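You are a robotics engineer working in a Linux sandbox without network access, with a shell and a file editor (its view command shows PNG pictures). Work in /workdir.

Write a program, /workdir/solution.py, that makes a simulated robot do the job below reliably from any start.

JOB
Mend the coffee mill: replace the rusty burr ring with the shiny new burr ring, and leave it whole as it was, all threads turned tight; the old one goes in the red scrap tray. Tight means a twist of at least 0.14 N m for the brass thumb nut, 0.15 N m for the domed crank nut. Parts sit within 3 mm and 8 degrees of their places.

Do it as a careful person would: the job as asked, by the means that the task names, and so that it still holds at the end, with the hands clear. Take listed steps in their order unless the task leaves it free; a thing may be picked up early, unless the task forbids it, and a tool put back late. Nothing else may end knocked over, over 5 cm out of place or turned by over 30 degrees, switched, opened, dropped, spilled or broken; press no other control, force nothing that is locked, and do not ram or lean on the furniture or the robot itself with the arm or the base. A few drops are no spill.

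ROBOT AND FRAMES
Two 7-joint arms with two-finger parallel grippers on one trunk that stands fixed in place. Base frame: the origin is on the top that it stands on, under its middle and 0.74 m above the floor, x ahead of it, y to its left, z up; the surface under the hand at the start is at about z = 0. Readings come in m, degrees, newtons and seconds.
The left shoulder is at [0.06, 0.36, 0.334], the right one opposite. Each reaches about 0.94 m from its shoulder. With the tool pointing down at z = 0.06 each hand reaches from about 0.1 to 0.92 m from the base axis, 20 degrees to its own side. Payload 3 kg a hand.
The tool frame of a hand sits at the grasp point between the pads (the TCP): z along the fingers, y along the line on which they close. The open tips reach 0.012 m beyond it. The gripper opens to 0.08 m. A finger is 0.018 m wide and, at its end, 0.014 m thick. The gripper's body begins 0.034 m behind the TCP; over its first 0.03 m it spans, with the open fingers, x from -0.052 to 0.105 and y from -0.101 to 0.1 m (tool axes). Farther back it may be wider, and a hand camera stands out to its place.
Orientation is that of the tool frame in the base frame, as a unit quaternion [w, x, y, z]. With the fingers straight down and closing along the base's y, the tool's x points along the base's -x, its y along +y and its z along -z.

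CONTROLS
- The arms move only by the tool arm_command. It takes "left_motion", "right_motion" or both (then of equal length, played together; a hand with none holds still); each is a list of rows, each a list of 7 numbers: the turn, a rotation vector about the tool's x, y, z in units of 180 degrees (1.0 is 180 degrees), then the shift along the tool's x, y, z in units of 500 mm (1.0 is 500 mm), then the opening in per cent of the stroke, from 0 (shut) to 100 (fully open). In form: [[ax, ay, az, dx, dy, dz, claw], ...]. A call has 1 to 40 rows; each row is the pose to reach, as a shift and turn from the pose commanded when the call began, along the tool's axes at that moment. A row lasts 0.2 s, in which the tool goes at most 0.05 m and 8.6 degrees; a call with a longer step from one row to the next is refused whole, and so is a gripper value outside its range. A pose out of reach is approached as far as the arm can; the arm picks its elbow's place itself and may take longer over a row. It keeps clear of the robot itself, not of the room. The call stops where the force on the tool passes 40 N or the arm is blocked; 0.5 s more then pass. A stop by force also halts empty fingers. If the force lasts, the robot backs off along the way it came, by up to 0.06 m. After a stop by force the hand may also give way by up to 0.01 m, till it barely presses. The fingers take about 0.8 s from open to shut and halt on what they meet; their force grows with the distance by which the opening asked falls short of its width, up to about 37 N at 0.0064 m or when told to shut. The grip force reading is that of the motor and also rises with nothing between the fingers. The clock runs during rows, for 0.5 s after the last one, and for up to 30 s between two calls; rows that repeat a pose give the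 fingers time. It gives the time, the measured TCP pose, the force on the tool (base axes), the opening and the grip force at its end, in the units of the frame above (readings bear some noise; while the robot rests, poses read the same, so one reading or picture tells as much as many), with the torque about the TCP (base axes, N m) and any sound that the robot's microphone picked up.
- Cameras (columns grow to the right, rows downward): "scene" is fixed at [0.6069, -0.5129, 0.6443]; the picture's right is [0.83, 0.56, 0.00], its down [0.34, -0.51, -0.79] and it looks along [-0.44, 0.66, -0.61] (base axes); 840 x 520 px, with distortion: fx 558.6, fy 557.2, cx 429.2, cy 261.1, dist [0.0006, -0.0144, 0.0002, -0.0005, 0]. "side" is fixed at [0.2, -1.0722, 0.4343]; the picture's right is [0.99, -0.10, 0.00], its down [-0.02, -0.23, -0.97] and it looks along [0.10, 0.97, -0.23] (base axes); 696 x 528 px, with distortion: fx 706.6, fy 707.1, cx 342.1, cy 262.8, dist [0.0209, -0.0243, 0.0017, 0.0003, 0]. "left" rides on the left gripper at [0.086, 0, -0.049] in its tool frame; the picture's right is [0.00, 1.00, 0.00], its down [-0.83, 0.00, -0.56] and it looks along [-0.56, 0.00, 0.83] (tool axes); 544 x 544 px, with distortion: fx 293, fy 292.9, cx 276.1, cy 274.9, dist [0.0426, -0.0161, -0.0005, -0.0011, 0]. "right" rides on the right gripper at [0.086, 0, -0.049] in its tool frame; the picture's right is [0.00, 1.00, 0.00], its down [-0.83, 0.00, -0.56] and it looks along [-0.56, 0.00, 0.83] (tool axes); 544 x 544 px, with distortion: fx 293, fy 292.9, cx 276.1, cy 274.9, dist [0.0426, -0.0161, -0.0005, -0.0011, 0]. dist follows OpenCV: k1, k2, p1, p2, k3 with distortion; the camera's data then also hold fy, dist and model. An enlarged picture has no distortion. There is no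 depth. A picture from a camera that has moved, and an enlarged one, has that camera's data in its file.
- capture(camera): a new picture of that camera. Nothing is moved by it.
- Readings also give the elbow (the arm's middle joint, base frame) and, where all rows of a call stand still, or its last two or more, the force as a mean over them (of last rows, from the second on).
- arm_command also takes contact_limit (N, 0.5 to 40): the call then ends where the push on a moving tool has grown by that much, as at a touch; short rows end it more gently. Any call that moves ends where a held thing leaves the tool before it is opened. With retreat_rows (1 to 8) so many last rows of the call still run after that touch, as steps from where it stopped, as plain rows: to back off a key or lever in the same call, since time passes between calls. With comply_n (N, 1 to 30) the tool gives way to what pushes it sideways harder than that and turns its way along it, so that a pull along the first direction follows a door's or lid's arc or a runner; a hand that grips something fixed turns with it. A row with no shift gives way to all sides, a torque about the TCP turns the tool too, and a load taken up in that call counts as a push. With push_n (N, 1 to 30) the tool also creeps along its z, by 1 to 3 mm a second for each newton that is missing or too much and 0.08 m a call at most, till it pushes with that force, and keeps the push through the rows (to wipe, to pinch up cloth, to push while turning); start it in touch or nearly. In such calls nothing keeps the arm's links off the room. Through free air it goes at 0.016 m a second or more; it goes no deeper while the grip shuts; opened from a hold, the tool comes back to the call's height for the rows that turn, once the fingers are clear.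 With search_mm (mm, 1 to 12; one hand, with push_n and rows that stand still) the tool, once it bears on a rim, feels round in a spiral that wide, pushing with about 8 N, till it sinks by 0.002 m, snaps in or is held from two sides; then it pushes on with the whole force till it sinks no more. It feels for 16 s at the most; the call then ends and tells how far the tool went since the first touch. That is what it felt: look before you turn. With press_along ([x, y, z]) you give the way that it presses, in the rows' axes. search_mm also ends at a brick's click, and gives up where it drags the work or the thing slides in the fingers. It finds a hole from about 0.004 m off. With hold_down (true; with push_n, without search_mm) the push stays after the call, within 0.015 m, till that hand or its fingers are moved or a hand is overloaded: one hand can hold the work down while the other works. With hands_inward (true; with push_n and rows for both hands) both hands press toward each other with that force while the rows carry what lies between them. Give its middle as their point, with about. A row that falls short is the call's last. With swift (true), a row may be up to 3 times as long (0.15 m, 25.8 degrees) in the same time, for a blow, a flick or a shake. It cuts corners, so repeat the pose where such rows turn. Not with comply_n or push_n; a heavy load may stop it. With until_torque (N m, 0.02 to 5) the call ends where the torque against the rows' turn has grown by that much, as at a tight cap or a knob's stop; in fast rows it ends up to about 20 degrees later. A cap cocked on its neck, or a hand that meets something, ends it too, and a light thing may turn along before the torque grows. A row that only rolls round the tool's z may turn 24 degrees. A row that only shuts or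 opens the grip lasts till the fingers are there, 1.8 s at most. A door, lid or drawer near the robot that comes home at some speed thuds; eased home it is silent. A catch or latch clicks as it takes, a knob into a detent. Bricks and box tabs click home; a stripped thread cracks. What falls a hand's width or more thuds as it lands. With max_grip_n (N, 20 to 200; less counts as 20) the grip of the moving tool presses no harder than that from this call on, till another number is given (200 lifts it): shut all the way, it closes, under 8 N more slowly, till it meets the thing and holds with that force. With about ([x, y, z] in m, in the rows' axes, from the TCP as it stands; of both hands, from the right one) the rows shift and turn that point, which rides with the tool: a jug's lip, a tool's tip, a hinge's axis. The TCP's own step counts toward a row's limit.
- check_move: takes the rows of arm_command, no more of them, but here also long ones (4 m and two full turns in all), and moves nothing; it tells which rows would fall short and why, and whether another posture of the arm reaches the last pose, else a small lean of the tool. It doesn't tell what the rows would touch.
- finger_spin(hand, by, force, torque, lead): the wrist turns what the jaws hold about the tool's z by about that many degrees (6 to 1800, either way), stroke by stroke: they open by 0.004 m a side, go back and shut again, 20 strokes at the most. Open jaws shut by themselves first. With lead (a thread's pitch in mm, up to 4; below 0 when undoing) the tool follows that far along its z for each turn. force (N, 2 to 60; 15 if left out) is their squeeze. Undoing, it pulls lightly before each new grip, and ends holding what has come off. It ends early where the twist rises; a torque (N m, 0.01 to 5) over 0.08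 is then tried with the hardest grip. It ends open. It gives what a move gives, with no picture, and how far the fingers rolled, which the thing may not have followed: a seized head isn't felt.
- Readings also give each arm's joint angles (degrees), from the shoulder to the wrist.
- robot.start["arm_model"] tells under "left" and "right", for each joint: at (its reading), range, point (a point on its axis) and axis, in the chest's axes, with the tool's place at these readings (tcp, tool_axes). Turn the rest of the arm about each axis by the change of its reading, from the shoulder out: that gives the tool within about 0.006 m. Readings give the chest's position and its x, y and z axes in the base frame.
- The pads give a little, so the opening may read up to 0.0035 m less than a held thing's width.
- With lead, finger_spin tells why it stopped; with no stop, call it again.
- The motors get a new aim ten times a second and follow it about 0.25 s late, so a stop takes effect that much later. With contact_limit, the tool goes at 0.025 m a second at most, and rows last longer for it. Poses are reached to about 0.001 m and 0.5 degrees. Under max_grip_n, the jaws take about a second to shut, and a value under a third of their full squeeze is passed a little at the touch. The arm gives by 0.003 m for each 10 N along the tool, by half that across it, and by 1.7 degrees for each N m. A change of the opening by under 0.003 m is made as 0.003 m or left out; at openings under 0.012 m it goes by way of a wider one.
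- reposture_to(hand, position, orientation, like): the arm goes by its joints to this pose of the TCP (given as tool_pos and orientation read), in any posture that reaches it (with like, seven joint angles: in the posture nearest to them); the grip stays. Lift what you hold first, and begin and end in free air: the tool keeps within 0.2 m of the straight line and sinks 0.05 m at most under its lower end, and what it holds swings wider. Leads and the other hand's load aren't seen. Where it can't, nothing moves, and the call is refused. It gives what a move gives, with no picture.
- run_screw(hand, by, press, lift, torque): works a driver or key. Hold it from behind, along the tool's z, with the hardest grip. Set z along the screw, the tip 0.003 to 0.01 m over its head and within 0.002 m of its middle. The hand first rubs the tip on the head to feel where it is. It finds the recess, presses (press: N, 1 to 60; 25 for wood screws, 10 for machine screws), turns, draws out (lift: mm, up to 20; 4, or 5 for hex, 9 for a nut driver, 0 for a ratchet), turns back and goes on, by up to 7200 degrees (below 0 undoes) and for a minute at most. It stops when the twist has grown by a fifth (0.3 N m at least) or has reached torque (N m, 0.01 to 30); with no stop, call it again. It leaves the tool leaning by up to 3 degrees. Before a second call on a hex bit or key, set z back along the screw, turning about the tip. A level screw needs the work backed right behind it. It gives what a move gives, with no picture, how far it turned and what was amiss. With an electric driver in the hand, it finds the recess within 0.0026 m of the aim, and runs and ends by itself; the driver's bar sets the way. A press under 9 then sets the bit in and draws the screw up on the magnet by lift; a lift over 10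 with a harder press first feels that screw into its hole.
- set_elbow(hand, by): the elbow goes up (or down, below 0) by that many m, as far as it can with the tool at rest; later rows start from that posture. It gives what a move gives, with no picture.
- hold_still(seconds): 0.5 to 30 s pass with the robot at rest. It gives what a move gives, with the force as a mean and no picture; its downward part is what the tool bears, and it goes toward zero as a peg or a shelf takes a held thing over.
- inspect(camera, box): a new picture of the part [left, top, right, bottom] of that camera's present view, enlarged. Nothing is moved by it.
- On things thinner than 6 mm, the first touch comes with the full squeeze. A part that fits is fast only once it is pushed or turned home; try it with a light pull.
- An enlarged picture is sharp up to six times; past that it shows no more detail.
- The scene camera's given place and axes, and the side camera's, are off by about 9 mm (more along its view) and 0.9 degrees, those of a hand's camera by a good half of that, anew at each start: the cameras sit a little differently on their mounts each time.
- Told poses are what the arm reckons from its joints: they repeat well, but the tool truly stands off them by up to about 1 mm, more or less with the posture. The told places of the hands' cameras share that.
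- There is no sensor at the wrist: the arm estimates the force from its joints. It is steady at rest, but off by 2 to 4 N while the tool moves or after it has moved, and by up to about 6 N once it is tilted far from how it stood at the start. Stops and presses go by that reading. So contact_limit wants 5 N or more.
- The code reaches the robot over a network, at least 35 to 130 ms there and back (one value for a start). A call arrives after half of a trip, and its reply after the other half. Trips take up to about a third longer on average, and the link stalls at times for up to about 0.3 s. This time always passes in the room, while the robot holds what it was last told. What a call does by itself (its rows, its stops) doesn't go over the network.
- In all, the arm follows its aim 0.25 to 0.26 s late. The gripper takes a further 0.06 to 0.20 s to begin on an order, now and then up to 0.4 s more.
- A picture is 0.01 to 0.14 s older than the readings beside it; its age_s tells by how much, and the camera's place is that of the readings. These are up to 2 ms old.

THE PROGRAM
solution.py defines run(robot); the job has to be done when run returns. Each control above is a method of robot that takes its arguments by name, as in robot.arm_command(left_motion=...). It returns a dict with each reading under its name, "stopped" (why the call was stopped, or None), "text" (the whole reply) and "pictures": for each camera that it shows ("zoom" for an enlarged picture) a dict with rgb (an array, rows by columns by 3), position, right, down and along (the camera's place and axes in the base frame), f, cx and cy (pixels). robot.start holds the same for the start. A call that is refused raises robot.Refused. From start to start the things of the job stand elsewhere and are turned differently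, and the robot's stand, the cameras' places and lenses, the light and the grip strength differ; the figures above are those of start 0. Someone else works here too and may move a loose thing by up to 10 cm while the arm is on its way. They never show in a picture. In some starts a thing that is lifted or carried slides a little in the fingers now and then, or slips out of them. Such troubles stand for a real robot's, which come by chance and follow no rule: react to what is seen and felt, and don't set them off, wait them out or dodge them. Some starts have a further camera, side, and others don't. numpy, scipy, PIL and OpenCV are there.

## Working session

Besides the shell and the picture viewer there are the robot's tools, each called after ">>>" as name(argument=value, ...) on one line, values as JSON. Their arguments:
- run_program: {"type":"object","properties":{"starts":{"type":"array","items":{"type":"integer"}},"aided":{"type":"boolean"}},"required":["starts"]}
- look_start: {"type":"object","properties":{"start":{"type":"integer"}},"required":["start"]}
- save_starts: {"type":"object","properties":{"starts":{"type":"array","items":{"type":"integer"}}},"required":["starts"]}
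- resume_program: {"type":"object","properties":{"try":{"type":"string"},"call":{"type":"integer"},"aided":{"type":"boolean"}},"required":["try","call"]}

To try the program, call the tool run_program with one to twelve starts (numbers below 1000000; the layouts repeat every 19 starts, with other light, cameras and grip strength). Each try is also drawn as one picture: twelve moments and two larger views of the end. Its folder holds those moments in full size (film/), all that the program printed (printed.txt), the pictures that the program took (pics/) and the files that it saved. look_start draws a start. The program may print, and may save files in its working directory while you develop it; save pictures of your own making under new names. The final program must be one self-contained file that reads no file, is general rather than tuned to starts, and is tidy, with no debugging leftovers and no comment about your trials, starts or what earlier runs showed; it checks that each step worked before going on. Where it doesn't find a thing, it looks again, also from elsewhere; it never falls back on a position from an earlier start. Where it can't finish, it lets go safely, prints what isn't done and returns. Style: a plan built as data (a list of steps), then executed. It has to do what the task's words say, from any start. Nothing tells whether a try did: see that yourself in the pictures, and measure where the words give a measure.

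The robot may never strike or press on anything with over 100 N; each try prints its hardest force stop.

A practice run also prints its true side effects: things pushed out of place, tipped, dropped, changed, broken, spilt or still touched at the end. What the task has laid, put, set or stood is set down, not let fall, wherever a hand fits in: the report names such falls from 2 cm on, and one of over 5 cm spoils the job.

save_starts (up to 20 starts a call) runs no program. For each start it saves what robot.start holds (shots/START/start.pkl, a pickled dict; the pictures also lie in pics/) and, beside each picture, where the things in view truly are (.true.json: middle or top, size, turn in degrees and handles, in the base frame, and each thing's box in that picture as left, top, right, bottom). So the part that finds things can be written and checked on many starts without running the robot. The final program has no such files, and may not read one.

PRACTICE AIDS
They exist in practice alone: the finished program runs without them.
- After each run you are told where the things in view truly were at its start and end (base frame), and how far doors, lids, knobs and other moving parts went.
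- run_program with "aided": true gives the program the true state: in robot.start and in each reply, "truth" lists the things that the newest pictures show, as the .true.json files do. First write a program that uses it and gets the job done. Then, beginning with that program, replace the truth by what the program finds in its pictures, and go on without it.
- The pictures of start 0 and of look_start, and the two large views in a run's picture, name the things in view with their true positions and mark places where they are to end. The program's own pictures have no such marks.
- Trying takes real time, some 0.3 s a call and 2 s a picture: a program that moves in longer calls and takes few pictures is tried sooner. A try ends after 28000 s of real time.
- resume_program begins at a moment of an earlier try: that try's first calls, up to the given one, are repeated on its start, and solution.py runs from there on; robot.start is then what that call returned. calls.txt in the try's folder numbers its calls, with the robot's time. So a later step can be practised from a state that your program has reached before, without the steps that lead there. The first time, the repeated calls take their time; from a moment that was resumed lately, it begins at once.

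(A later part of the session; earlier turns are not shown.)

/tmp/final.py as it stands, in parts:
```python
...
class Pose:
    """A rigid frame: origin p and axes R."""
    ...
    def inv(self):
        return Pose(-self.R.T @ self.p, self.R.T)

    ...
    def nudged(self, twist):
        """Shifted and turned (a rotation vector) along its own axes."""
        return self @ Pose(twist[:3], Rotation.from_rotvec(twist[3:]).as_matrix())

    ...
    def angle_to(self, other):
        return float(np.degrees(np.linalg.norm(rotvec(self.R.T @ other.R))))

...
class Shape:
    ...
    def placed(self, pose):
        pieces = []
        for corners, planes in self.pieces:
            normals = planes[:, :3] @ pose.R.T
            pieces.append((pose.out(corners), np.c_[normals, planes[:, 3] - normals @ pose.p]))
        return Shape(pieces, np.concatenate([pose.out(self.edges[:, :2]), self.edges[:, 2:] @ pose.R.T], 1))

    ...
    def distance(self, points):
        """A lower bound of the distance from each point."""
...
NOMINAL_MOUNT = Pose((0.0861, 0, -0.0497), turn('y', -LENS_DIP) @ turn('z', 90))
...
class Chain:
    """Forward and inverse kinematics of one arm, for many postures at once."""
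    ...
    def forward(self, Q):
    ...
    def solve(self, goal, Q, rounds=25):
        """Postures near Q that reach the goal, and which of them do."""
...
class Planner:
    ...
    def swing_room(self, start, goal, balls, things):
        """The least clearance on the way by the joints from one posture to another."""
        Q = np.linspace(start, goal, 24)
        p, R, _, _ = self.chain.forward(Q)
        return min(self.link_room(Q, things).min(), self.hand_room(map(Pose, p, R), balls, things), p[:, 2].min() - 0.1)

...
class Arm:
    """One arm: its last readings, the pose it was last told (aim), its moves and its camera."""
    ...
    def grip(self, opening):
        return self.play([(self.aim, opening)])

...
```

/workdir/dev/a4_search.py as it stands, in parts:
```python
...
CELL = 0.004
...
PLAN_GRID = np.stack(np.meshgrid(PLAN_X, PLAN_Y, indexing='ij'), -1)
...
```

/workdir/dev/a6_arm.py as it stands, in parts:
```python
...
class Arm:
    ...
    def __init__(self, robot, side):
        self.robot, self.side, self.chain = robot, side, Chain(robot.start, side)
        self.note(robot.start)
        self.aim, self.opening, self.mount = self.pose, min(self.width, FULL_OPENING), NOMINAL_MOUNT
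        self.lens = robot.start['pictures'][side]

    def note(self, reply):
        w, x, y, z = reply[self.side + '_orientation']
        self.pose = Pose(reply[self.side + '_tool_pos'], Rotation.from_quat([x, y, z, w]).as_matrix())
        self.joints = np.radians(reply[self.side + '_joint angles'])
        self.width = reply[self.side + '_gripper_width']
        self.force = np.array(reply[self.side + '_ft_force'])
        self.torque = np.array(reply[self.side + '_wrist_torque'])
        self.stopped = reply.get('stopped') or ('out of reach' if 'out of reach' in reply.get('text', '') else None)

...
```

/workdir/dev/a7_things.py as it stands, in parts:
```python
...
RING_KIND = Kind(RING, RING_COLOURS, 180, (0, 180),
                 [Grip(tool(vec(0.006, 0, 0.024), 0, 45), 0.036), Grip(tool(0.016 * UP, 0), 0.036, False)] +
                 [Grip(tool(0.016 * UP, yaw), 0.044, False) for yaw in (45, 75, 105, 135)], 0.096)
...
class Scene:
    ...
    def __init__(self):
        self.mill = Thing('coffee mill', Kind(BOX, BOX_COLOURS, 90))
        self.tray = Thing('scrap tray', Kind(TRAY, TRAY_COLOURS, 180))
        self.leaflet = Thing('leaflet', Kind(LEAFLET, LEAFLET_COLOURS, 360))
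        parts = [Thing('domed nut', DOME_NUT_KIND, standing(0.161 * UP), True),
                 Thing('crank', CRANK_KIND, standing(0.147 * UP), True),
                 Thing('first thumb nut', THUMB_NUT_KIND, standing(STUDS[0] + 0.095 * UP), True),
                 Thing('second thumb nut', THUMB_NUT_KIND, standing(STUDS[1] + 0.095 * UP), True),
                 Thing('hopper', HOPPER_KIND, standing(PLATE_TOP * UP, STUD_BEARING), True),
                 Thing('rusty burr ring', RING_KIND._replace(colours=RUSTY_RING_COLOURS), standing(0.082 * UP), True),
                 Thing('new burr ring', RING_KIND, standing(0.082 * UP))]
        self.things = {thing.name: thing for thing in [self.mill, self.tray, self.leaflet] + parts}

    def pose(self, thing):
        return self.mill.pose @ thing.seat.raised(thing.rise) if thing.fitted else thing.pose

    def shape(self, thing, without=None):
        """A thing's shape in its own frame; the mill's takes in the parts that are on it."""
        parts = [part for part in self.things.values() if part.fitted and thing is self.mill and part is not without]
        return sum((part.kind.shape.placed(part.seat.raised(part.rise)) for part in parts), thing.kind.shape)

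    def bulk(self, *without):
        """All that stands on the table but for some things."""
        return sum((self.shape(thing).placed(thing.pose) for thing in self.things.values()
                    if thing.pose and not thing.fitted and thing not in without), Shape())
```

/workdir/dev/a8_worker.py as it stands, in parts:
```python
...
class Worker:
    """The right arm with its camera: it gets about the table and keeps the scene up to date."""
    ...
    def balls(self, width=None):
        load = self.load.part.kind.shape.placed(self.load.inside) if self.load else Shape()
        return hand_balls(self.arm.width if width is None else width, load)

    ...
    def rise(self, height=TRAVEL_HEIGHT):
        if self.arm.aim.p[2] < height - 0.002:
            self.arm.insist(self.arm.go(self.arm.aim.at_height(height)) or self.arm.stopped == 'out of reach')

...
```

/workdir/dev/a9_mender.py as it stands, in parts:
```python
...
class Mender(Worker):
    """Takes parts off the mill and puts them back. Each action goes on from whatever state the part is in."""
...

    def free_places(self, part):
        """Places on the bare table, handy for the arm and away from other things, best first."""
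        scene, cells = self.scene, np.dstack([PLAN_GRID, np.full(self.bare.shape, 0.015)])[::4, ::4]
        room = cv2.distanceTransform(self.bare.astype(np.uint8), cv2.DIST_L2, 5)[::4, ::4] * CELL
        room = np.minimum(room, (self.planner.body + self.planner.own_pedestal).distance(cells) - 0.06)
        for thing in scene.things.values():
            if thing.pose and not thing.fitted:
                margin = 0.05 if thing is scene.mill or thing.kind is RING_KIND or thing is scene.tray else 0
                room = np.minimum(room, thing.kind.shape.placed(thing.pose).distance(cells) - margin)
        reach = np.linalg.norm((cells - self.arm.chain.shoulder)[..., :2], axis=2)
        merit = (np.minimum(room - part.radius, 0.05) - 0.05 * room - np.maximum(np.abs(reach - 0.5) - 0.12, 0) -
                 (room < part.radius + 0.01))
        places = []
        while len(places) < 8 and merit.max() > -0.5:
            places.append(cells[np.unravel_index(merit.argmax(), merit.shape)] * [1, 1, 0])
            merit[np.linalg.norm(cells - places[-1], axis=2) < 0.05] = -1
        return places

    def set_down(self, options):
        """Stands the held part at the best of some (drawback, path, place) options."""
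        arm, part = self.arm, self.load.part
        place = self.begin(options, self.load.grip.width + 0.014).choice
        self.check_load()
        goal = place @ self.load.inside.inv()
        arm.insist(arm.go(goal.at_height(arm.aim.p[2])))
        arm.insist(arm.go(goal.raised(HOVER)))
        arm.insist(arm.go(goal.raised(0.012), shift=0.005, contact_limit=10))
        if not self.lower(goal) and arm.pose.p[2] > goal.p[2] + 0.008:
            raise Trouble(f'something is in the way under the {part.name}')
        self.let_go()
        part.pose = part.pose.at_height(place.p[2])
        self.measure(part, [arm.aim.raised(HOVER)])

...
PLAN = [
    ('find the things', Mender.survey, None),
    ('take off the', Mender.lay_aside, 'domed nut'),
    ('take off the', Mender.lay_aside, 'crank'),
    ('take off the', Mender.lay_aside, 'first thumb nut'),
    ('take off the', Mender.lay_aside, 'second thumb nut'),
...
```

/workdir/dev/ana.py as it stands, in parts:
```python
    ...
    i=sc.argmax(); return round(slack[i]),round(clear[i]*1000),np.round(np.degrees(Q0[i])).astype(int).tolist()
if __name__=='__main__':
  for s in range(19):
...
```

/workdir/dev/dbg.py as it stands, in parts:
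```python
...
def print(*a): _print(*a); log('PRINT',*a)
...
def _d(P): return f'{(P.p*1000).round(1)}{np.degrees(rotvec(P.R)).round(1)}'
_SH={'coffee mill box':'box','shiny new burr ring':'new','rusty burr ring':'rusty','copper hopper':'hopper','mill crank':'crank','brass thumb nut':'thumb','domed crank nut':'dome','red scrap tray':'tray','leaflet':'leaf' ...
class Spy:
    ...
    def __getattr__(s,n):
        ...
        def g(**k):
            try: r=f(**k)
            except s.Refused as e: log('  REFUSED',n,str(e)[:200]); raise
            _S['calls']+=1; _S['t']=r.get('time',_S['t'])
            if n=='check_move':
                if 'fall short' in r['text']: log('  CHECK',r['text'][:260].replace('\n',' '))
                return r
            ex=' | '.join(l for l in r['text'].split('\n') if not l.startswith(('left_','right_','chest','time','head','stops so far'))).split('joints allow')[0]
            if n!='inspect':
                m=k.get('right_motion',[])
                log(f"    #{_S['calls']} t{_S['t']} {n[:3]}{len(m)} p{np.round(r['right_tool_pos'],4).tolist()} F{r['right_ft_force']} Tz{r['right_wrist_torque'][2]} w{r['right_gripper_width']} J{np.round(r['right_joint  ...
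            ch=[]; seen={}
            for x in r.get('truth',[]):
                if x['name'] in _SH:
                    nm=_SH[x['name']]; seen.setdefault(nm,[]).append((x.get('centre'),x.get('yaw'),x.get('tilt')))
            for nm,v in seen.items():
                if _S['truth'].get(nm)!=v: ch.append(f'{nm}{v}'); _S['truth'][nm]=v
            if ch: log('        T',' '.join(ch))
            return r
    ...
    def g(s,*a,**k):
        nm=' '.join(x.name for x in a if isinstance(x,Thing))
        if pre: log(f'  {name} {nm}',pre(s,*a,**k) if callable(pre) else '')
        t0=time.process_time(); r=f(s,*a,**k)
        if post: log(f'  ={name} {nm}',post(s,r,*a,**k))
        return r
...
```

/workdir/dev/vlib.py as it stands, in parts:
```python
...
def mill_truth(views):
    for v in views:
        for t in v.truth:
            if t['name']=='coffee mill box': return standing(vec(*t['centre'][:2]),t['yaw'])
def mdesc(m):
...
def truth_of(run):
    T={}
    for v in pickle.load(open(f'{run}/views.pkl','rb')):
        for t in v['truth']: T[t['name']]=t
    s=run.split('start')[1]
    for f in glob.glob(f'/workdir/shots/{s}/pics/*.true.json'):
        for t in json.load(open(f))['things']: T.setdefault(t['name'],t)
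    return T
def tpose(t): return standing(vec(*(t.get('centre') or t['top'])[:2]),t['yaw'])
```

```bash
cd /workdir; cat > dev/mock.py <<'E'
import sys,json,glob,pickle,time,os
os.environ['OMP_NUM_THREADS']='1'; os.environ['OPENBLAS_NUM_THREADS']='1'
exec(open('/workdir/dev/vlib.py').read())
def layout(s):
    T={}
    for f in glob.glob(f'/workdir/shots/{s}/pics/*.true.json'):
        for t in json.load(open(f))['things']: T.setdefault(t['name'],t)
    return {'coffee mill':tpose(T['coffee mill box']),'scrap tray':tpose(T['scrap']),'leaflet':tpose(T['leaflet'])@Pose((0,-0.0965,0)),'new burr ring':tpose(T['shiny new burr ring'])}
class Mock:
    class Refused(Exception): pass
    def __init__(s,n):
        s.start=pickle.load(open(f'/workdir/shots/{n}/start.pkl','rb')); s.st=dict(s.start); s.t=0; s.W=0.02; s.pics=0
        s.K={h:Chain(s.start,h) for h in('left','right')}; s.q={h:np.radians(s.start[h+'_joint angles'])[None] for h in s.K}
        s.aim={h:Pose(*[x[0] for x in s.K[h].forward(s.q[h])[:2]]) for h in s.K}; s.minslack=99
    def reply(s,h,stop=None):
        P=s.aim[h]; x,y,z,w=Rotation.from_matrix(P.R).as_quat(); s.st.update({h+'_tool_pos':P.p,h+'_orientation':[w,x,y,z],h+'_joint angles':np.degrees(s.q[h][0]),'stopped':None,'text':stop or ''}); return s.st
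    def arm_command(s,contact_limit=None,**k):
        (key,rows),=k.items(); h=key[:-7]; a=s.aim[h]; assert 1<=len(rows)<=40
        for r in rows:
            P=a.nudged(np.r_[np.array(r[3:6])*.5,np.array(r[:3])*np.pi]); d=s.aim[h].inv()@P
            assert np.linalg.norm(d.p)<=0.05 and s.aim[h].angle_to(P)<=(24 if np.abs(np.r_[d.p[:2],d.R[:2,2]]).max()<1e-6 else 8.6),(d.p,s.aim[h].angle_to(P))
            q,ok=s.K[h].solve(P,s.q[h],15)
            if not ok[0]: print('     OUT OF REACH',P.p.round(3),round(P.yaw),np.degrees(s.q[h]).round()); return s.reply(h,'out of reach')
            s.q[h]=q; s.aim[h]=P; s.t+=0.2; s.st[h+'_gripper_width']=r[6]*0.0008 or s.W
        s.t+=0.6; return s.reply(h)
    def check_move(s,**k): return {'text':''}
    def reposture_to(s,hand,position,orientation,like):
        w,x,y,z=orientation; s.aim[hand]=Pose(position,Rotation.from_quat([x,y,z,w]).as_matrix()); s.q[hand]=np.radians(like)[None]; s.t+=3.5; return s.reply(hand)
    def inspect(s,camera,box):
        assert min(box)>=0 and max(box)<=544; s.pics+=1
        c=s.aim['right']@NOMINAL_MOUNT
        return {'pictures':{'zoom':dict(rgb=np.full((544,544,3),150,np.uint8),f=293,cx=272,cy=272,position=c.p,right=c.R[:,0],down=c.R[:,1],along=c.R[:,2])}}
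def trial(n,L,verbose=False):
    R=Mock(n); g=globals(); merits=[]; rooms=[]
    g['match']=lambda views,shape,pose,*a,**k:(pose,0.7)
    Worker.guesses=lambda s,t:[L[t.name]]
    Worker.best_match=lambda s,t,v,gs,r:(gs[0],0.7)
    def close_on(s,part,grip,pose): R.W=grip.width; return _close(s,part,grip,pose)
    def travel(s,route):
        merits.append((round(route.merit,2),cur[0]))
        if verbose: print('    ',cur[0],round(route.merit,2),route.path[-1].p.round(3),round(route.path[-1].yaw),np.degrees(route.posture).round())
        return _travel(s,route)
    def swing(s,goal,j):
        if s.side=='right': rooms.append((round(M.planner.swing_room(s.joints,j,M.balls(),M.scene.bulk()),3),cur[0]))
        return _swing(s,goal,j)
    Mender.close_on=close_on; Worker.travel=travel; Arm.swing=swing
    Mender.twist=lambda s,nut,st,a:(_twist(s,nut,st,a),0.2*(nut.rise==0))[1]
    M=Mender(R); cur=['']; t0=time.time()
    for words,action,name in PLAN:
        cur[0]=f'{words.split()[0]} {name}'
        try: action(M,*[M.scene.things[name]] if name else [])
        except Trouble as e: print('FAIL',n,cur[0],e); break
        if not name: M.bare&=(PLAN_GRID[...,0]<0.67)&(PLAN_GRID[...,1]>-0.52)
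    print(n,f'sim {R.t:.0f}s cpu {time.time()-t0:.0f}s pics {R.pics} swings {len(merits)}',sorted(merits)[:3],min(rooms),flush=True); return M
_close=Mender.close_on; _travel=Worker.travel; _twist=Mender.twist; _swing=Arm.swing
if __name__=='__main__':
    for n in map(int,sys.argv[1].split(',')): trial(n,layout(n),len(sys.argv)>2)
E
python3 dev/mock.py 3 v
```

```text
     find None 1.99 [ 0.329 -0.14   0.46 ] -170 [ 35. -25.  -1. 123.   9. 102.  24.]
     find None 1.98 [0.329 0.2   0.46 ] -170 [ 61.  23.  -3.  67.  18. 104.  50.]
     find None 1.98 [0.334 0.18  0.46 ] -170 [ 60.  20.  -3.  72.  17. 103.  48.]
     find None 1.99 [0.275 0.17  0.24 ] -2 [ 65.  10.   3. 120.  -1.  50.  31.]
     find None 1.99 [ 0.235 -0.187  0.46 ] -170 [ 37. -44.  -1. 137.   9. 106.  28.]
     find None 1.99 [0.321 0.009 0.46 ] -170 [ 47.  -9.   1. 108.  14.  98.  38.]
     take domed nut 1.92 [0.275 0.17  0.174] -57 [108.  11. -41. 119.   9.  53.  46.]
     take domed nut 1.96 [ 0.596 -0.284  0.016] -150 [  9.   4.  -1. 125.   0.  51. -22.]
     take crank 1.99 [0.275 0.17  0.161] -64 [  72.    9.   -4.  119.    1.   53. -109.]
     take crank 1.94 [ 0.519 -0.296  0.017] -150 [  9.  -9.  -1. 140.  -0.  49. -22.]
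     take first thumb nut 1.99 [0.339 0.148 0.114] 29 [  64.    9.    4.  119.   -1.   53. -105.]
     take first thumb nut 1.99 [ 0.564 -0.396  0.022] -150 [ -2.  -2.  -2. 132.  -0.  50. -34.]
     take second thumb nut 1.99 [0.211 0.192 0.114] 29 [  64.    9.    4.  119.   -1.   53. -105.]
     take second thumb nut 1.98 [ 0.436 -0.46   0.022] -150 [-15. -22.  -0. 153.  -0.  49. -45.]
     take hopper 1.99 [0.275 0.17  0.145] 161 [ 65.   9.   3. 119.  -1.  53.  27.]
FAIL 3 take hopper the hand finds no way there
3 sim 381s cpu 5s pics 31 swings 15 [(np.float64(1.92), 'take domed nut'), (np.float64(1.94), 'take crank'), (np.float64(1.96), 'take domed nut')] (np.float64(0.036), 'take first thumb nut')
```

```bash
cd /workdir; python3 - <<'E'
s=open('dev/a9_mender.py').read()
i=s.index('    def free_places'); j=s.index('    def set_down')
s=s[:i]+'''    def free_places(self, part):
        """Places on the bare table, handy for the arm and away from other things, best first."""
        scene, cells = self.scene, np.dstack([PLAN_GRID, np.full(self.bare.shape, 0.015)])[::3, ::3]
        room = cv2.distanceTransform(self.bare.astype(np.uint8), cv2.DIST_L2, 5)[::3, ::3] * CELL
        room = np.minimum(room, (self.planner.body + self.planner.own_pedestal).distance(cells) - 0.06)
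        for thing in scene.things.values():
            if thing.pose and not thing.fitted:
                margin = 0.05 if thing is scene.mill or thing.kind is RING_KIND else 0.01
                room = np.minimum(room, thing.kind.shape.placed(thing.pose).distance(cells) - margin)
        hopper = scene.things['hopper']
        for kept in self.free_places(hopper)[:1] if hopper.fitted and part is not hopper else []:
            room = np.minimum(room, np.linalg.norm(cells - kept, axis=2) - hopper.radius - 0.01)
        reach = np.linalg.norm((cells - self.arm.chain.shoulder)[..., :2], axis=2)
        merit = (np.minimum(room - part.radius, 0.04) - 0.4 * np.maximum(np.abs(reach - 0.52) - 0.15, 0) -
                 0.03 * np.linalg.norm(cells - scene.mill.pose.p, axis=2) - (room < part.radius))
        places = []
        while len(places) < 8 and merit.max() > -0.5:
            places.append(cells[np.unravel_index(merit.argmax(), merit.shape)] * [1, 1, 0])
            merit[np.linalg.norm(cells - places[-1], axis=2) < 0.05] = -1
        return places

'''+s[j:]
open('dev/a9_mender.py','w').write(s)
s=open('dev/mock.py').read()
s=s.replace("round(route.merit,2),cur[0]))","round(float(route.merit),2),cur[0]))").replace("round(M.planner.swing_room(s.joints,j,M.balls(),M.scene.bulk()),3)","round(float(M.planner.swing_room(s.joints,j,M.balls(),M.scene.bulk())),3)")
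open('dev/mock.py','w').write(s)
E
python3 dev/mock.py 3 v
```

```text
     find None 1.99 [ 0.329 -0.14   0.46 ] -170 [ 35. -25.  -1. 123.   9. 102.  24.]
     find None 1.98 [0.329 0.2   0.46 ] -170 [ 61.  23.  -3.  67.  18. 104.  50.]
     find None 1.98 [0.334 0.18  0.46 ] -170 [ 60.  20.  -3.  72.  17. 103.  48.]
     find None 1.99 [0.275 0.17  0.24 ] -2 [ 65.  10.   3. 120.  -1.  50.  31.]
     find None 1.99 [ 0.235 -0.187  0.46 ] -170 [ 37. -44.  -1. 137.   9. 106.  28.]
     find None 1.99 [0.321 0.009 0.46 ] -170 [ 47.  -9.   1. 108.  14.  98.  38.]
     take domed nut 1.92 [0.275 0.17  0.174] -57 [108.  11. -41. 119.   9.  53.  46.]
     take domed nut 1.71 [0.1   0.136 0.016] -30 [ 83.  -3.   3. 134.   0.  49. -65.]
     take crank 1.99 [0.275 0.17  0.161] -64 [  72.    9.   -4.  119.    1.   53. -109.]
     take crank 1.99 [ 0.591 -0.42   0.017] -150 [ -5.   3.  -1. 127.   0.  51. -37.]
     take first thumb nut 1.99 [0.339 0.148 0.114] 29 [  64.    9.    4.  119.   -1.   53. -105.]
     take first thumb nut 1.63 [ 0.316 -0.116  0.022] -150 [-16. -53.  59. 155.  47.  68. -23.]
     take second thumb nut 1.99 [0.211 0.192 0.114] 29 [  64.    9.    4.  119.   -1.   53. -105.]
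     take second thumb nut 1.63 [ 0.616 -0.236  0.022] 180 [-20.  10.  34. 119.  -7.  53.  17.]
     take hopper 1.99 [0.275 0.17  0.145] 161 [ 65.   9.   3. 119.  -1.  53.  27.]
     take hopper 1.92 [ 0.436 -0.308  0.058] -150 [  8. -24.  -0. 155.  -0.  49. -22.]
     scrap rusty burr ring 1.94 [0.278 0.165 0.106] 116 [ 66.   3.  -4. 133.  71.  37.  69.]
     scrap rusty burr ring 1.09 [ 0.181 -0.194  0.031] -150 [-15. -46.  57. 154.  28. 106. -19.]
     fit new burr ring 1.3 [ 0.256 -0.002  0.26 ] 11 [ 72. -23.  -2. 160. -71.  41. -65.]
     fit new burr ring 1.94 [0.278 0.165 0.106] 116 [ 66.   3.  -4. 133.  71.  37.  69.]
     fit hopper 1.93 [ 0.436 -0.308  0.26 ] -150 [  8. -24.  -1. 155.  -0.  49. -82.]
     fit hopper 1.99 [0.275 0.17  0.145] 161 [ 65.   9.   3. 119.  -1.  53.  27.]
     screw first thumb nut 1.75 [ 0.316 -0.116  0.26 ] -150 [-13. -50.  56. 156.  44.  65. -81.]
     screw first thumb nut 1.95 [0.339 0.148 0.114] 113 [ 94.   9. -26. 119.   5.  53. -24.]
     screw second thumb nut 1.78 [ 0.616 -0.236  0.26 ] -105 [ -28.   11.   42.  119.   -9.   53. -116.]
     screw second thumb nut 1.92 [0.211 0.192 0.114] -67 [  28.   11.   42.  119.   -9.   53. -194.]
     fit crank 1.99 [ 0.591 -0.42   0.26 ] -150 [-10.   3.   3. 127.  -0.  51. -96.]
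     fit crank 1.99 [0.275 0.17  0.161] -64 [  72.    9.   -4.  119.    1.   53. -109.]
     screw domed nut 1.62 [0.1   0.136 0.26 ] -180 [ 62.  -4.  23. 134.   2.  49.  24.]
     screw domed nut 1.99 [0.275 0.17  0.174] 136 [  71.    9.   -3.  119.    1.   53. -116.]
3 sim 851s cpu 13s pics 77 swings 30 [(1.09, 'scrap rusty burr ring'), (1.3, 'fit new burr ring'), (1.62, 'screw domed nut')] (0.032, 'take second thumb nut')
```

```bash
cd /workdir; ls; ls dev; wc -l dev/a*_*.py; cat dev/mk.sh; cat dev/a1_frames.py dev/a2_shapes.py
```

```text
__pycache__
dev
pics
runs
shots
solution.py
start0
a1_frames.py
a2_shapes.py
a3_sight.py
a4_search.py
a5_reach.py
a6_arm.py
a7_things.py
a8_worker.py
a9_mender.py
ana.py
dbg.py
lib0.py
mk.sh
mkx.sh
mock.py
mont.py
p1_geom.py
p2_arm.py
vlib.py
x_lib.py
x_s3.py
  105 dev/a1_frames.py
  134 dev/a2_shapes.py
  104 dev/a3_sight.py
   90 dev/a4_search.py
  154 dev/a5_reach.py
   92 dev/a6_arm.py
   67 dev/a7_things.py
  184 dev/a8_worker.py
  364 dev/a9_mender.py
 1294 total
#!/bin/bash
cd /workdir; cat dev/a[0-9]*_*.py > /tmp/final.py
if [ "$1" = final ]; then cp /tmp/final.py solution.py; else cat /tmp/final.py dev/dbg.py $1 > solution.py; fi; python3 -m py_compile solution.py; wc -l solution.py
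"""Mend the coffee mill: strip it, swap the burr ring, build it up again and tighten the nuts."""
from collections import namedtuple
from itertools import product

import cv2
import numpy as np
from scipy.spatial import ConvexHull
from scipy.spatial.transform import Rotation

# ---------------------------------------------------------------- frames

UP = np.array([0.0, 0.0, 1.0])
FINGERS_DOWN = np.diag([-1.0, 1.0, -1.0])


def vec(x, y, z=0.0):
    return np.array([x, y, z], float)


def turn(axis, degrees):
    return Rotation.from_euler(axis, degrees, degrees=True).as_matrix()


def heading(degrees):
    return vec(np.cos(np.radians(degrees)), np.sin(np.radians(degrees)))


def bearing(v):
    return np.degrees(np.arctan2(v[1], v[0]))


def wrap(degrees, period=360.0):
    return (degrees + period / 2) % period - period / 2


def unit(v):
    return v / np.maximum(np.linalg.norm(v, axis=-1, keepdims=True), 1e-12)


def level_gap(a, b):
    return float(np.hypot(a[0] - b[0], a[1] - b[1]))


def rotvec(R):
    return Rotation.from_matrix(R).as_rotvec()


class Pose:
    """A rigid frame: origin p and axes R."""

    def __init__(self, p, R=np.eye(3)):
        self.p, self.R = np.array(p, float), np.array(R, float)

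    def __matmul__(self, other):
        return Pose(self.p + self.R @ other.p, self.R @ other.R)

    def inv(self):
        return Pose(-self.R.T @ self.p, self.R.T)

    def out(self, points):
        return np.asarray(points, float) @ self.R.T + self.p

    def into(self, points):
        return (np.asarray(points, float) - self.p) @ self.R

    def shifted(self, by):
        return Pose(self.p + by, self.R)

    def raised(self, dz):
        return self.shifted(dz * UP)

    def at_height(self, z):
        return self.raised(z - self.p[2])

    def spun(self, degrees):
        """Turned about the vertical through its own origin."""
        return Pose(self.p, turn('z', degrees) @ self.R)

    def nudged(self, twist):
        """Shifted and turned (a rotation vector) along its own axes."""
        return self @ Pose(twist[:3], Rotation.from_rotvec(twist[3:]).as_matrix())

    def toward(self, other, share):
        step = Rotation.from_rotvec(share * rotvec(self.R.T @ other.R)).as_matrix()
        return Pose(self.p + share * (other.p - self.p), self.R @ step)

    def angle_to(self, other):
        return float(np.degrees(np.linalg.norm(rotvec(self.R.T @ other.R))))

    @property
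    def yaw(self):
        return bearing(self.R[:, 0])

    @property
    def tilt(self):
        return float(np.degrees(np.arccos(np.clip(self.R[2, 2], -1, 1))))


def standing(p, yaw=0.0):
    return Pose(p, turn('z', yaw))


def tool(p, yaw, tilt=0.0):
    """Fingers down, the camera looking toward yaw; a positive tilt swings the camera up over the TCP."""
    return Pose(p, turn('z', yaw) @ FINGERS_DOWN @ turn('y', tilt))


# ---------------------------------------------------------------- shapes of the things

class Shape:
    """Convex pieces (corners, planes) and the edges that a picture can show (two ends, two face normals)."""

    def __init__(self, pieces=(), edges=()):
        self.pieces, self.edges = list(pieces), np.reshape(edges, (-1, 4, 3))

    def __add__(self, other):
        return Shape(self.pieces + other.pieces, np.concatenate([self.edges, other.edges]))

    def placed(self, pose):
        pieces = []
        for corners, planes in self.pieces:
            normals = planes[:, :3] @ pose.R.T
            pieces.append((pose.out(corners), np.c_[normals, planes[:, 3] - normals @ pose.p]))
        return Shape(pieces, np.concatenate([pose.out(self.edges[:, :2]), self.edges[:, 2:] @ pose.R.T], 1))

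    def at(self, x, y, z=0.0):
        return self.placed(Pose((x, y, z)))

    def plain(self):
        """The same bulk, with no edges to match."""
        return Shape(self.pieces)

    @property
    def corners(self):
        return np.concatenate([corners for corners, _ in self.pieces])

    def distance(self, points):
        """A lower bound of the distance from each point."""
        nearest = np.full(points.shape[:-1], np.inf)
        for corners, planes in self.pieces:
            gap = np.linalg.norm(points - np.clip(points, corners.min(0), corners.max(0)), axis=-1)
            near = gap < 0.14
            beyond = (points[near] @ planes[:, :3].T + planes[:, 3]).max(-1)
            gap[near] = np.where(beyond < 0, beyond, np.maximum(beyond, gap[near]))
            nearest = np.minimum(nearest, gap)
        return nearest

    def hides(self, points, eye):
        hidden = np.zeros(len(points), bool)
        for _, planes in self.pieces:
            near = points @ planes[:, :3].T + planes[:, 3] + 2e-4
            rise = planes[:, :3] @ eye + planes[:, 3] - near
            crossing = -near / np.where(np.abs(rise) < 1e-9, 1e-9, rise)
            enters = np.where(rise < 0, crossing, 0).max(1, initial=0)
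            hidden |= enters < np.where(rise >= 0, crossing, 1).min(1, initial=1)
        return hidden


def solid(corners):
    hull = ConvexHull(corners)
    normals = hull.equations[:, :3]
    edges = [[*hull.points[np.delete(hull.simplices[face], k)], normals[face], normals[other]]
             for face in range(len(normals)) for k, other in enumerate(hull.neighbors[face])
             if other > face and normals[face] @ normals[other] < 0.99999]
    return Shape([(hull.points[hull.vertices], np.unique(hull.equations.round(7), axis=0))], edges)


def layer(outline, z):
    return np.c_[outline, np.full(len(outline), z)]


def prism(outline, low, high):
    return solid(np.r_[layer(outline, low), layer(outline, high)])


def disc(radius, sides=32):
    return np.array([radius * heading(360 * i / sides)[:2] for i in range(sides)])


def oblong(length, width):
    return np.array([(1, 1), (-1, 1), (-1, -1), (1, -1)]) * [length / 2, width / 2]


def lathe(*profile, sides=32):
    """A convex body of revolution from (radius, height) pairs."""
    return solid(np.concatenate([layer(disc(radius, sides), z) for radius, z in profile]))


def rod(a, b, radius):
    ends = Rotation.align_vectors([b - a], [UP])[0].apply(layer(disc(radius, 10), 0))
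    return solid(np.r_[a + ends, b + ends])


def mark(outline, z):
    """The rim of a hole or hollow in a level face."""
    points = layer(outline, z)
    return Shape(edges=[[a, b, UP, -UP] for a, b in zip(points, np.roll(points, -1, 0))])


def mirrored(quarter):
    quarter = np.array(quarter)
    half = np.r_[quarter, quarter[::-1] * [-1, 1]]
    return np.r_[half, -half]


STUD_REACH, STUD_BEARING, PLATE_TOP = 0.068, 45.0, 0.090
STUDS = [STUD_REACH * heading(STUD_BEARING + half_turn) for half_turn in (0, 180)]
KNOB_REACH = 0.079

RING_OUTLINE = mirrored([(0.0228, 0.0), (0.0197, 0.0114), (0.0131, 0.018)])
RING = prism(RING_OUTLINE, 0, 0.022) + mark(disc(0.0138), 0.022)
THUMB_NUT = lathe((0.007, 0), (0.007, 0.005)) + lathe((0.0108, 0.004), (0.0108, 0.016)) + mark(disc(0.0033, 16), 0.016)
DOME_NUT = (lathe((0.0073, 0), (0.0073, 0.006)) + lathe((0.012, 0.0052), (0.012, 0.0139)) +
            lathe((0.011, 0.013), (0.011, 0.017), (0.004, 0.019)) + mark(disc(0.011), 0.017))
CRANK = (lathe((0.01, 0), (0.01, 0.014)) + mark(oblong(0.008, 0.008), 0.014) +
         prism(oblong(KNOB_REACH, 0.012), 0, 0.004).at(KNOB_REACH / 2, 0) +
         lathe((0.008, 0.004), (0.012, 0.02), (0.0115, 0.033), (0.008, 0.037)).at(KNOB_REACH, 0))
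HOPPER = (prism(mirrored([(0.0788, 0.0088), (0.0768, 0.0108)]), 0, 0.005) + lathe((0.0294, 0.004), (0.0294, 0.016)) +
          lathe((0.028, 0.016), (0.028, 0.022)).plain() + lathe((0.028, 0.022), (0.031, 0.04), (0.0317, 0.056), sides=48) +
          mark(disc(0.0289, 48), 0.056) + mark(disc(0.01), 0.0567) +
          mark(disc(0.0036, 16), 0.005).at(STUD_REACH, 0) + mark(disc(0.0036, 16), 0.005).at(-STUD_REACH, 0))
BOX = (prism(oblong(0.136, 0.136), 0, 0.008) + prism(oblong(0.116, 0.116), 0, 0.086) +
       prism(oblong(0.128, 0.128), 0.082, PLATE_TOP) + prism(oblong(0.016, 0.02), 0.023, 0.04).at(0, -0.066).plain() +
       lathe((0.005, 0.1), (0.005, 0.147), sides=16) + prism(oblong(0.007, 0.007), 0.146, 0.161) +
       lathe((0.003, 0.16), (0.003, 0.174), sides=16) +
       sum((lathe((0.003, 0.089), (0.003, 0.108), sides=16).at(*stud) for stud in STUDS), Shape()))
TRAY_FLOOR = 0.004
TRAY = (Shape(edges=prism(mirrored([(0.065, 0.042), (0.0627, 0.0477), (0.057, 0.05)]), 0, 0.022).edges) +
        sum((prism(oblong(0.116, 0.003), 0, 0.022).at(0, side * 0.048) + prism(oblong(0.003, 0.086), 0, 0.022).at(side * 0.063, 0)
             for side in (-1, 1)), Shape()).plain())
LEAFLET = solid([(x, y, z) for x in (-0.21, 0.21) for y, z in ((0, 0), (0.139, 0.265), (0.193, 0))])


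def finger_shape(width):
    """Both fingers in the tool frame."""
    pad = prism(oblong(0.018, 0.014), -0.0063, 0.009).at(0, 0.007)
    stem = solid(np.r_[layer(oblong(0.018, 0.012) + [0, 0.01], -0.006), layer(oblong(0.024, 0.024) + [0, 0.032], -0.04)])
    finger = (pad + stem).plain().at(0, width / 2)
    return finger + finger.placed(standing(np.zeros(3), 180))
```

```bash
cd /workdir; cat dev/a3_sight.py dev/a4_search.py
```

```text
# ---------------------------------------------------------------- matching shapes to pictures

LENS_DIP = 34.23
NOMINAL_MOUNT = Pose((0.0861, 0, -0.0497), turn('y', -LENS_DIP) @ turn('z', 90))
MOUNT_PLAY = np.array([0.004, 0.004, 0.007, 0.01, 0.01, 0.01])
ON_TABLE = np.array([0.02, 0.02, 0, 0, 0, 0.3])


class View:
    """An undistorted picture of the hand camera, with the tool pose and the fingers at that moment."""

    def __init__(self, picture, width, mount):
        self.image = picture['rgb'].astype(np.float32)
        self.f, self.centre = picture['f'], np.array([picture['cx'], picture['cy']])
        axes = Rotation.from_matrix(np.array([picture['right'], picture['down'], picture['along']]).T).as_matrix()
        self.tool = Pose(picture['position'], axes) @ NOMINAL_MOUNT.inv()
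        self.fingers, self.mount = finger_shape(width).placed(self.tool), mount
        self.soft = cv2.GaussianBlur(16 * np.sqrt(self.image + 6), (0, 0), 1.0)

    @property
    def camera(self):
        return self.tool @ self.mount

    def pixels(self, points, camera=None):
        local = (camera or self.camera).into(points)
        return self.centre + self.f * local[..., :2] / np.maximum(local[..., 2:], 1e-3)

    def holds(self, pixels, border=3):
        return ((pixels > border) & (pixels < np.array(self.image.shape[1::-1]) - 1 - border)).all(-1)

    def outline(self, shape, others=Shape(), spacing=6.0):
        """Points along the edges of a placed shape that show here, and the directions across them in the picture."""
        eye = self.camera.p
        a, b, first, second = shape.edges.transpose(1, 0, 2)
        front = [((eye - a) * normal).sum(1) > 0 for normal in (first, second)]
        shown = (front[0] != front[1]) | (front[0] & ((first * second).sum(1) < 0.5))
        a, b = a[shown], b[shown]
        span = self.pixels(b) - self.pixels(a)
        ends = np.cumsum(np.minimum(np.linalg.norm(span, axis=1), 2000) + 1e-9)
        along = np.arange(spacing / 2, ends[-1] if len(ends) else 0, spacing)
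        edge = np.searchsorted(ends, along)
        share = (ends[edge] - along) / np.diff(ends, prepend=0)[edge]
        points, across = a[edge] + share[:, None] * (b - a)[edge], unit(span[edge, ::-1] * [1, -1])
        inside = self.holds(self.pixels(points))
        points, across = points[inside], across[inside]
        seen = ~(shape + others + self.fingers).hides(points, eye)
        return points[seen], across[seen]

    def edge_offsets(self, pixels, across, reach):
        """For each pixel: how far across the likeliest edge lies, and how sure (0 to 1) that edge is."""
        steps = np.arange(-np.ceil(reach) - 2, np.ceil(reach) + 3)
        line = pixels[:, None] + steps[:, None] * across[:, None]
        profile = 0
        for side in (-2, 0, 2):
            at = (line + side * (across[:, ::-1] * [1, -1])[:, None]).astype(np.float32)
            profile = profile + cv2.remap(self.soft, at, None, cv2.INTER_LINEAR, borderMode=cv2.BORDER_REPLICATE) / 3
        slope = np.linalg.norm(profile[:, 2:] - profile[:, :-2], axis=2) / 2
        before, here, after = slope[:, :-2], slope[:, 1:-1], slope[:, 2:]
        sure = np.where((here >= before) & (here > after), here ** 2 / (here ** 2 + 36), 0)
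        rows = np.arange(len(pixels))
        best = (sure * here ** 0.3 * np.exp(-0.5 * (steps[2:-2] / (0.7 * reach)) ** 2)).argmax(1)
        before, here, after = before[rows, best], here[rows, best], after[rows, best]
        return steps[2:-2][best] + 0.5 * (after - before) / np.maximum(2 * here - before - after, 1e-6), sure[rows, best]


def match(views, shape, pose, freedom, reach, others=Shape(), mount_play=np.zeros(6)):
    """Moves a shape (and, given mount_play, the camera on the hand) till its edges lie on those of the pictures.

    freedom is the expected error of the pose along and about its own axes, reach how far off (m) an edge may be at
    first. Gives the pose and the share of the shape's edges that the pictures bear out.
    """
    spread, mount = np.r_[freedom, mount_play], views[0].mount
    free, state, support = np.flatnonzero(spread), np.zeros(12), 0.0
    for gap in np.r_[np.geomspace(reach, 0.0006, 7), 0.0005, 0.0005]:
        now = pose.nudged(state[:6])
        slopes, misses, weights, borne = [], [], [], []
        for view in views:
            view.mount = mount.nudged(state[6:])
            points, across = view.outline(shape.placed(now), others)
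            if not len(points):
                continue
            pixels = view.pixels(points)
            span = max(2.5, gap * view.f / np.median(np.linalg.norm(points - view.camera.p, axis=1)))
            offset, sure = view.edge_offsets(pixels, across, span)
            moved = [view.pixels(pose.nudged(trial[:6]).out(now.into(points)), view.tool @ mount.nudged(trial[6:]))
                     for trial in state + 1e-5 * np.eye(12)[free]]
            slopes.append(((moved - pixels) * across).sum(2).T / 1e-5 / span)
            misses.append(offset / span)
            weights.append(sure)
            borne.extend(sure * (np.abs(offset) < 0.6 * span))
        if len(borne) < 12:
            return now, 0.0
        slopes, misses, weights, step = np.concatenate(slopes), np.concatenate(misses), np.concatenate(weights), np.zeros(len(free))
        for _ in range(4):
            weighted = slopes.T * weights / (1 + ((misses - slopes @ step) / 0.35) ** 2)
            step = np.linalg.solve(weighted @ slopes + np.diag(spread[free] ** -2.0),
                                   weighted @ misses - state[free] / spread[free] ** 2)
        state[free] += step
        support = float(np.mean(borne))
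    for view in views:
        view.mount = mount.nudged(state[6:])
    return pose.nudged(state[:6]), support


# ---------------------------------------------------------------- finding things by their colours

CELL = 0.004
PLAN_X, PLAN_Y = np.arange(-0.14, 0.8, CELL), np.arange(-0.62, 0.62, CELL)
PLAN_GRID = np.stack(np.meshgrid(PLAN_X, PLAN_Y, indexing='ij'), -1)


def ramp(values, low, high):
    return np.clip((values - low) / (high - low), 0, 1)


def colour_maps(view):
    """How much (0 to 1) each pixel of a wide view has each colour, judged against the table top."""
    rgb = cv2.GaussianBlur(view.image, (0, 0), 1.0) + 4
    rgb /= np.median(rgb[60:330, 100:444].reshape(-1, 3), axis=0)
    value, spread = rgb.max(2), np.ptp(rgb, axis=2) + 1e-6
    hue = (rgb[..., 1] - rgb[..., 2]) / spread + 2 * (rgb[..., 0] < 0.9 * value)
    vivid = ramp(spread / value, 0.18, 0.33)
    bare = (1 - vivid) * ramp(value, 0.35, 0.55)
    red, brass = vivid * ramp(hue, 0.25, 0.15), vivid * ramp(hue, 0.5, 0.6) * ramp(hue, 1.2, 1.0)
    return {'bare': bare, 'filled': 1 - bare, 'dark': ramp(value, 0.8, 0.4), 'red': red, 'brass': brass,
            'brown': vivid * ramp(hue, 0.15, 0.25) * ramp(hue, 0.65, 0.55)}


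def covered(view, shape, margin=3):
    """The pixels that a placed shape takes up."""
    mask = np.zeros(view.image.shape[:2], np.uint8)
    for corners, _ in shape.pieces:
        ahead = corners[view.camera.into(corners)[:, 2] > 0.01]
        if len(ahead) > 2:
            cv2.fillConvexPoly(mask, cv2.convexHull(view.pixels(ahead).astype(np.int32)), 1)
    return cv2.dilate(mask, np.ones((2 * margin + 1,) * 2, np.uint8)) > 0


def colour_search(views, probes, period, others=Shape(), count=3):
    """The likeliest places (score up to 1, pose) of a thing, given as (colour, weight, height, outline points) probes."""
    yaws = np.arange(0, period, 3.0) if period else [0.0]
    sights = [(view, colour_maps(view), ~covered(view, others + view.fingers)) for view in views]
    scores = np.ones((len(yaws), len(PLAN_X), len(PLAN_Y)), np.float32)
    for colour, weight, z, points in probes:
        level, votes = np.dstack([PLAN_GRID, np.full(PLAN_GRID.shape[:2], z)]), 0
        for view, colours, seen in sights:
            votes = votes + cv2.remap(np.dstack([colours[colour] * seen, seen]).astype(np.float32),
                                      view.pixels(level).astype(np.float32), None, cv2.INTER_LINEAR)
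        border = int(np.linalg.norm(points, axis=1).max() / CELL) + 2
        agreement = np.pad((votes[..., 0] + 0.02) / (votes[..., 1] + 0.05), border)
        for score, yaw in zip(scores, yaws):
            cells = border + np.rint(points @ turn('z', yaw)[:2, :2].T / CELL).astype(int)
            mean = sum(agreement[i:i + len(PLAN_X), j:j + len(PLAN_Y)] for i, j in cells) / len(cells)
            score *= mean ** (weight / sum(probe[1] for probe in probes))
    found, best = [], cv2.GaussianBlur(scores.max(0), (0, 0), 0.7)
    for _ in range(count):
        i, j = np.unravel_index(best.argmax(), best.shape)
        found.append((float(best[i, j]), standing(vec(*PLAN_GRID[i, j]), yaws[scores[:, i, j].argmax()])))
        best[np.linalg.norm(PLAN_GRID - PLAN_GRID[i, j], axis=2) < 0.035] = 0
    return found


def rim(length, width, step=0.015):
    """Points along the sides of an oblong."""
    corners = oblong(length, width)
    return np.concatenate([np.linspace(a, b, int(np.linalg.norm(b - a) / step) + 1, endpoint=False)
                           for a, b in zip(corners, np.roll(corners, -1, 0))])


def on_page(colour, weight, up, across):
    """A probe on the leaning page of the leaflet, `up` from its lower edge."""
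    return colour, weight, 0.883 * up, np.array([(x, 0.469 * up) for x in across])


BOX_COLOURS = [('filled', 2, PLATE_TOP, rim(0.116, 0.116)), ('filled', 2, 0.008, rim(0.124, 0.124)),
               ('brown', 1, PLATE_TOP, rim(0.1, 0.1)), ('bare', 1, PLATE_TOP, rim(0.144, 0.144))]
TRAY_COLOURS = [('red', 1, 0.022, rim(0.118, 0.088)), ('red', 1, 0.004, rim(0.06, 0.04)), ('bare', 1, 0.022, rim(0.146, 0.116))]
RING_COLOURS = [('dark', 2, 0.018, disc(0.005, 6)), ('bare', 1, 0.022, disc(0.018, 12)), ('bare', 1, 0, disc(0.042, 16))]
RUSTY_RING_COLOURS = [('filled', 1, 0.022, disc(0.018, 12)), ('brown', 1, 0.022, disc(0.018, 12)), ('bare', 1, 0, disc(0.042, 16))]
THUMB_NUT_COLOURS = [('brass', 2, 0.012, disc(0.006, 6)), ('bare', 1, 0, disc(0.028, 12))]
DOME_NUT_COLOURS = [('dark', 2, 0.008, disc(0.01, 8)), ('bare', 1, 0, disc(0.028, 12))]
CRANK_COLOURS = [('dark', 1, 0.004, np.linspace((0, 0), (0.06, 0), 8)), ('brown', 1, 0.03, disc(0.005, 4) + [KNOB_REACH, 0]),
                 ('bare', 1, 0, rim(0.14, 0.056) + [0.04, 0])]
HOPPER_COLOURS = [('dark', 1, 0.005, np.array([(x, 0) for x in (-0.075, -0.06, -0.045, 0.045, 0.06, 0.075)])),
                  ('filled', 1, 0.04, disc(0.022, 8)), ('bare', 1, 0, rim(0.19, 0.11))]
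LEAFLET_COLOURS = [on_page('brown', 2, 0.034, (-0.12, -0.102, -0.084, 0.072, 0.095, 0.118)),
                   on_page('brown', 2, 0.06, (-0.12, -0.102, -0.084, 0.072, 0.095, 0.112)),
                   on_page('bare', 2, 0.04, (-0.19, -0.15, -0.055, 0, 0.048, 0.145, 0.19)),
                   on_page('brown', 1, 0.124, (-0.165, -0.14, -0.064, -0.04)),
                   on_page('bare', 1, 0.124, (-0.195, -0.102, 0, 0.115, 0.155)),
                   on_page('brown', 1, 0.208, (-0.165, -0.14, -0.06, -0.04, 0.02, 0.08, 0.14, 0.165)),
                   on_page('bare', 1, 0.235, (-0.19, -0.102, -0.008, 0.112, 0.195))]
```

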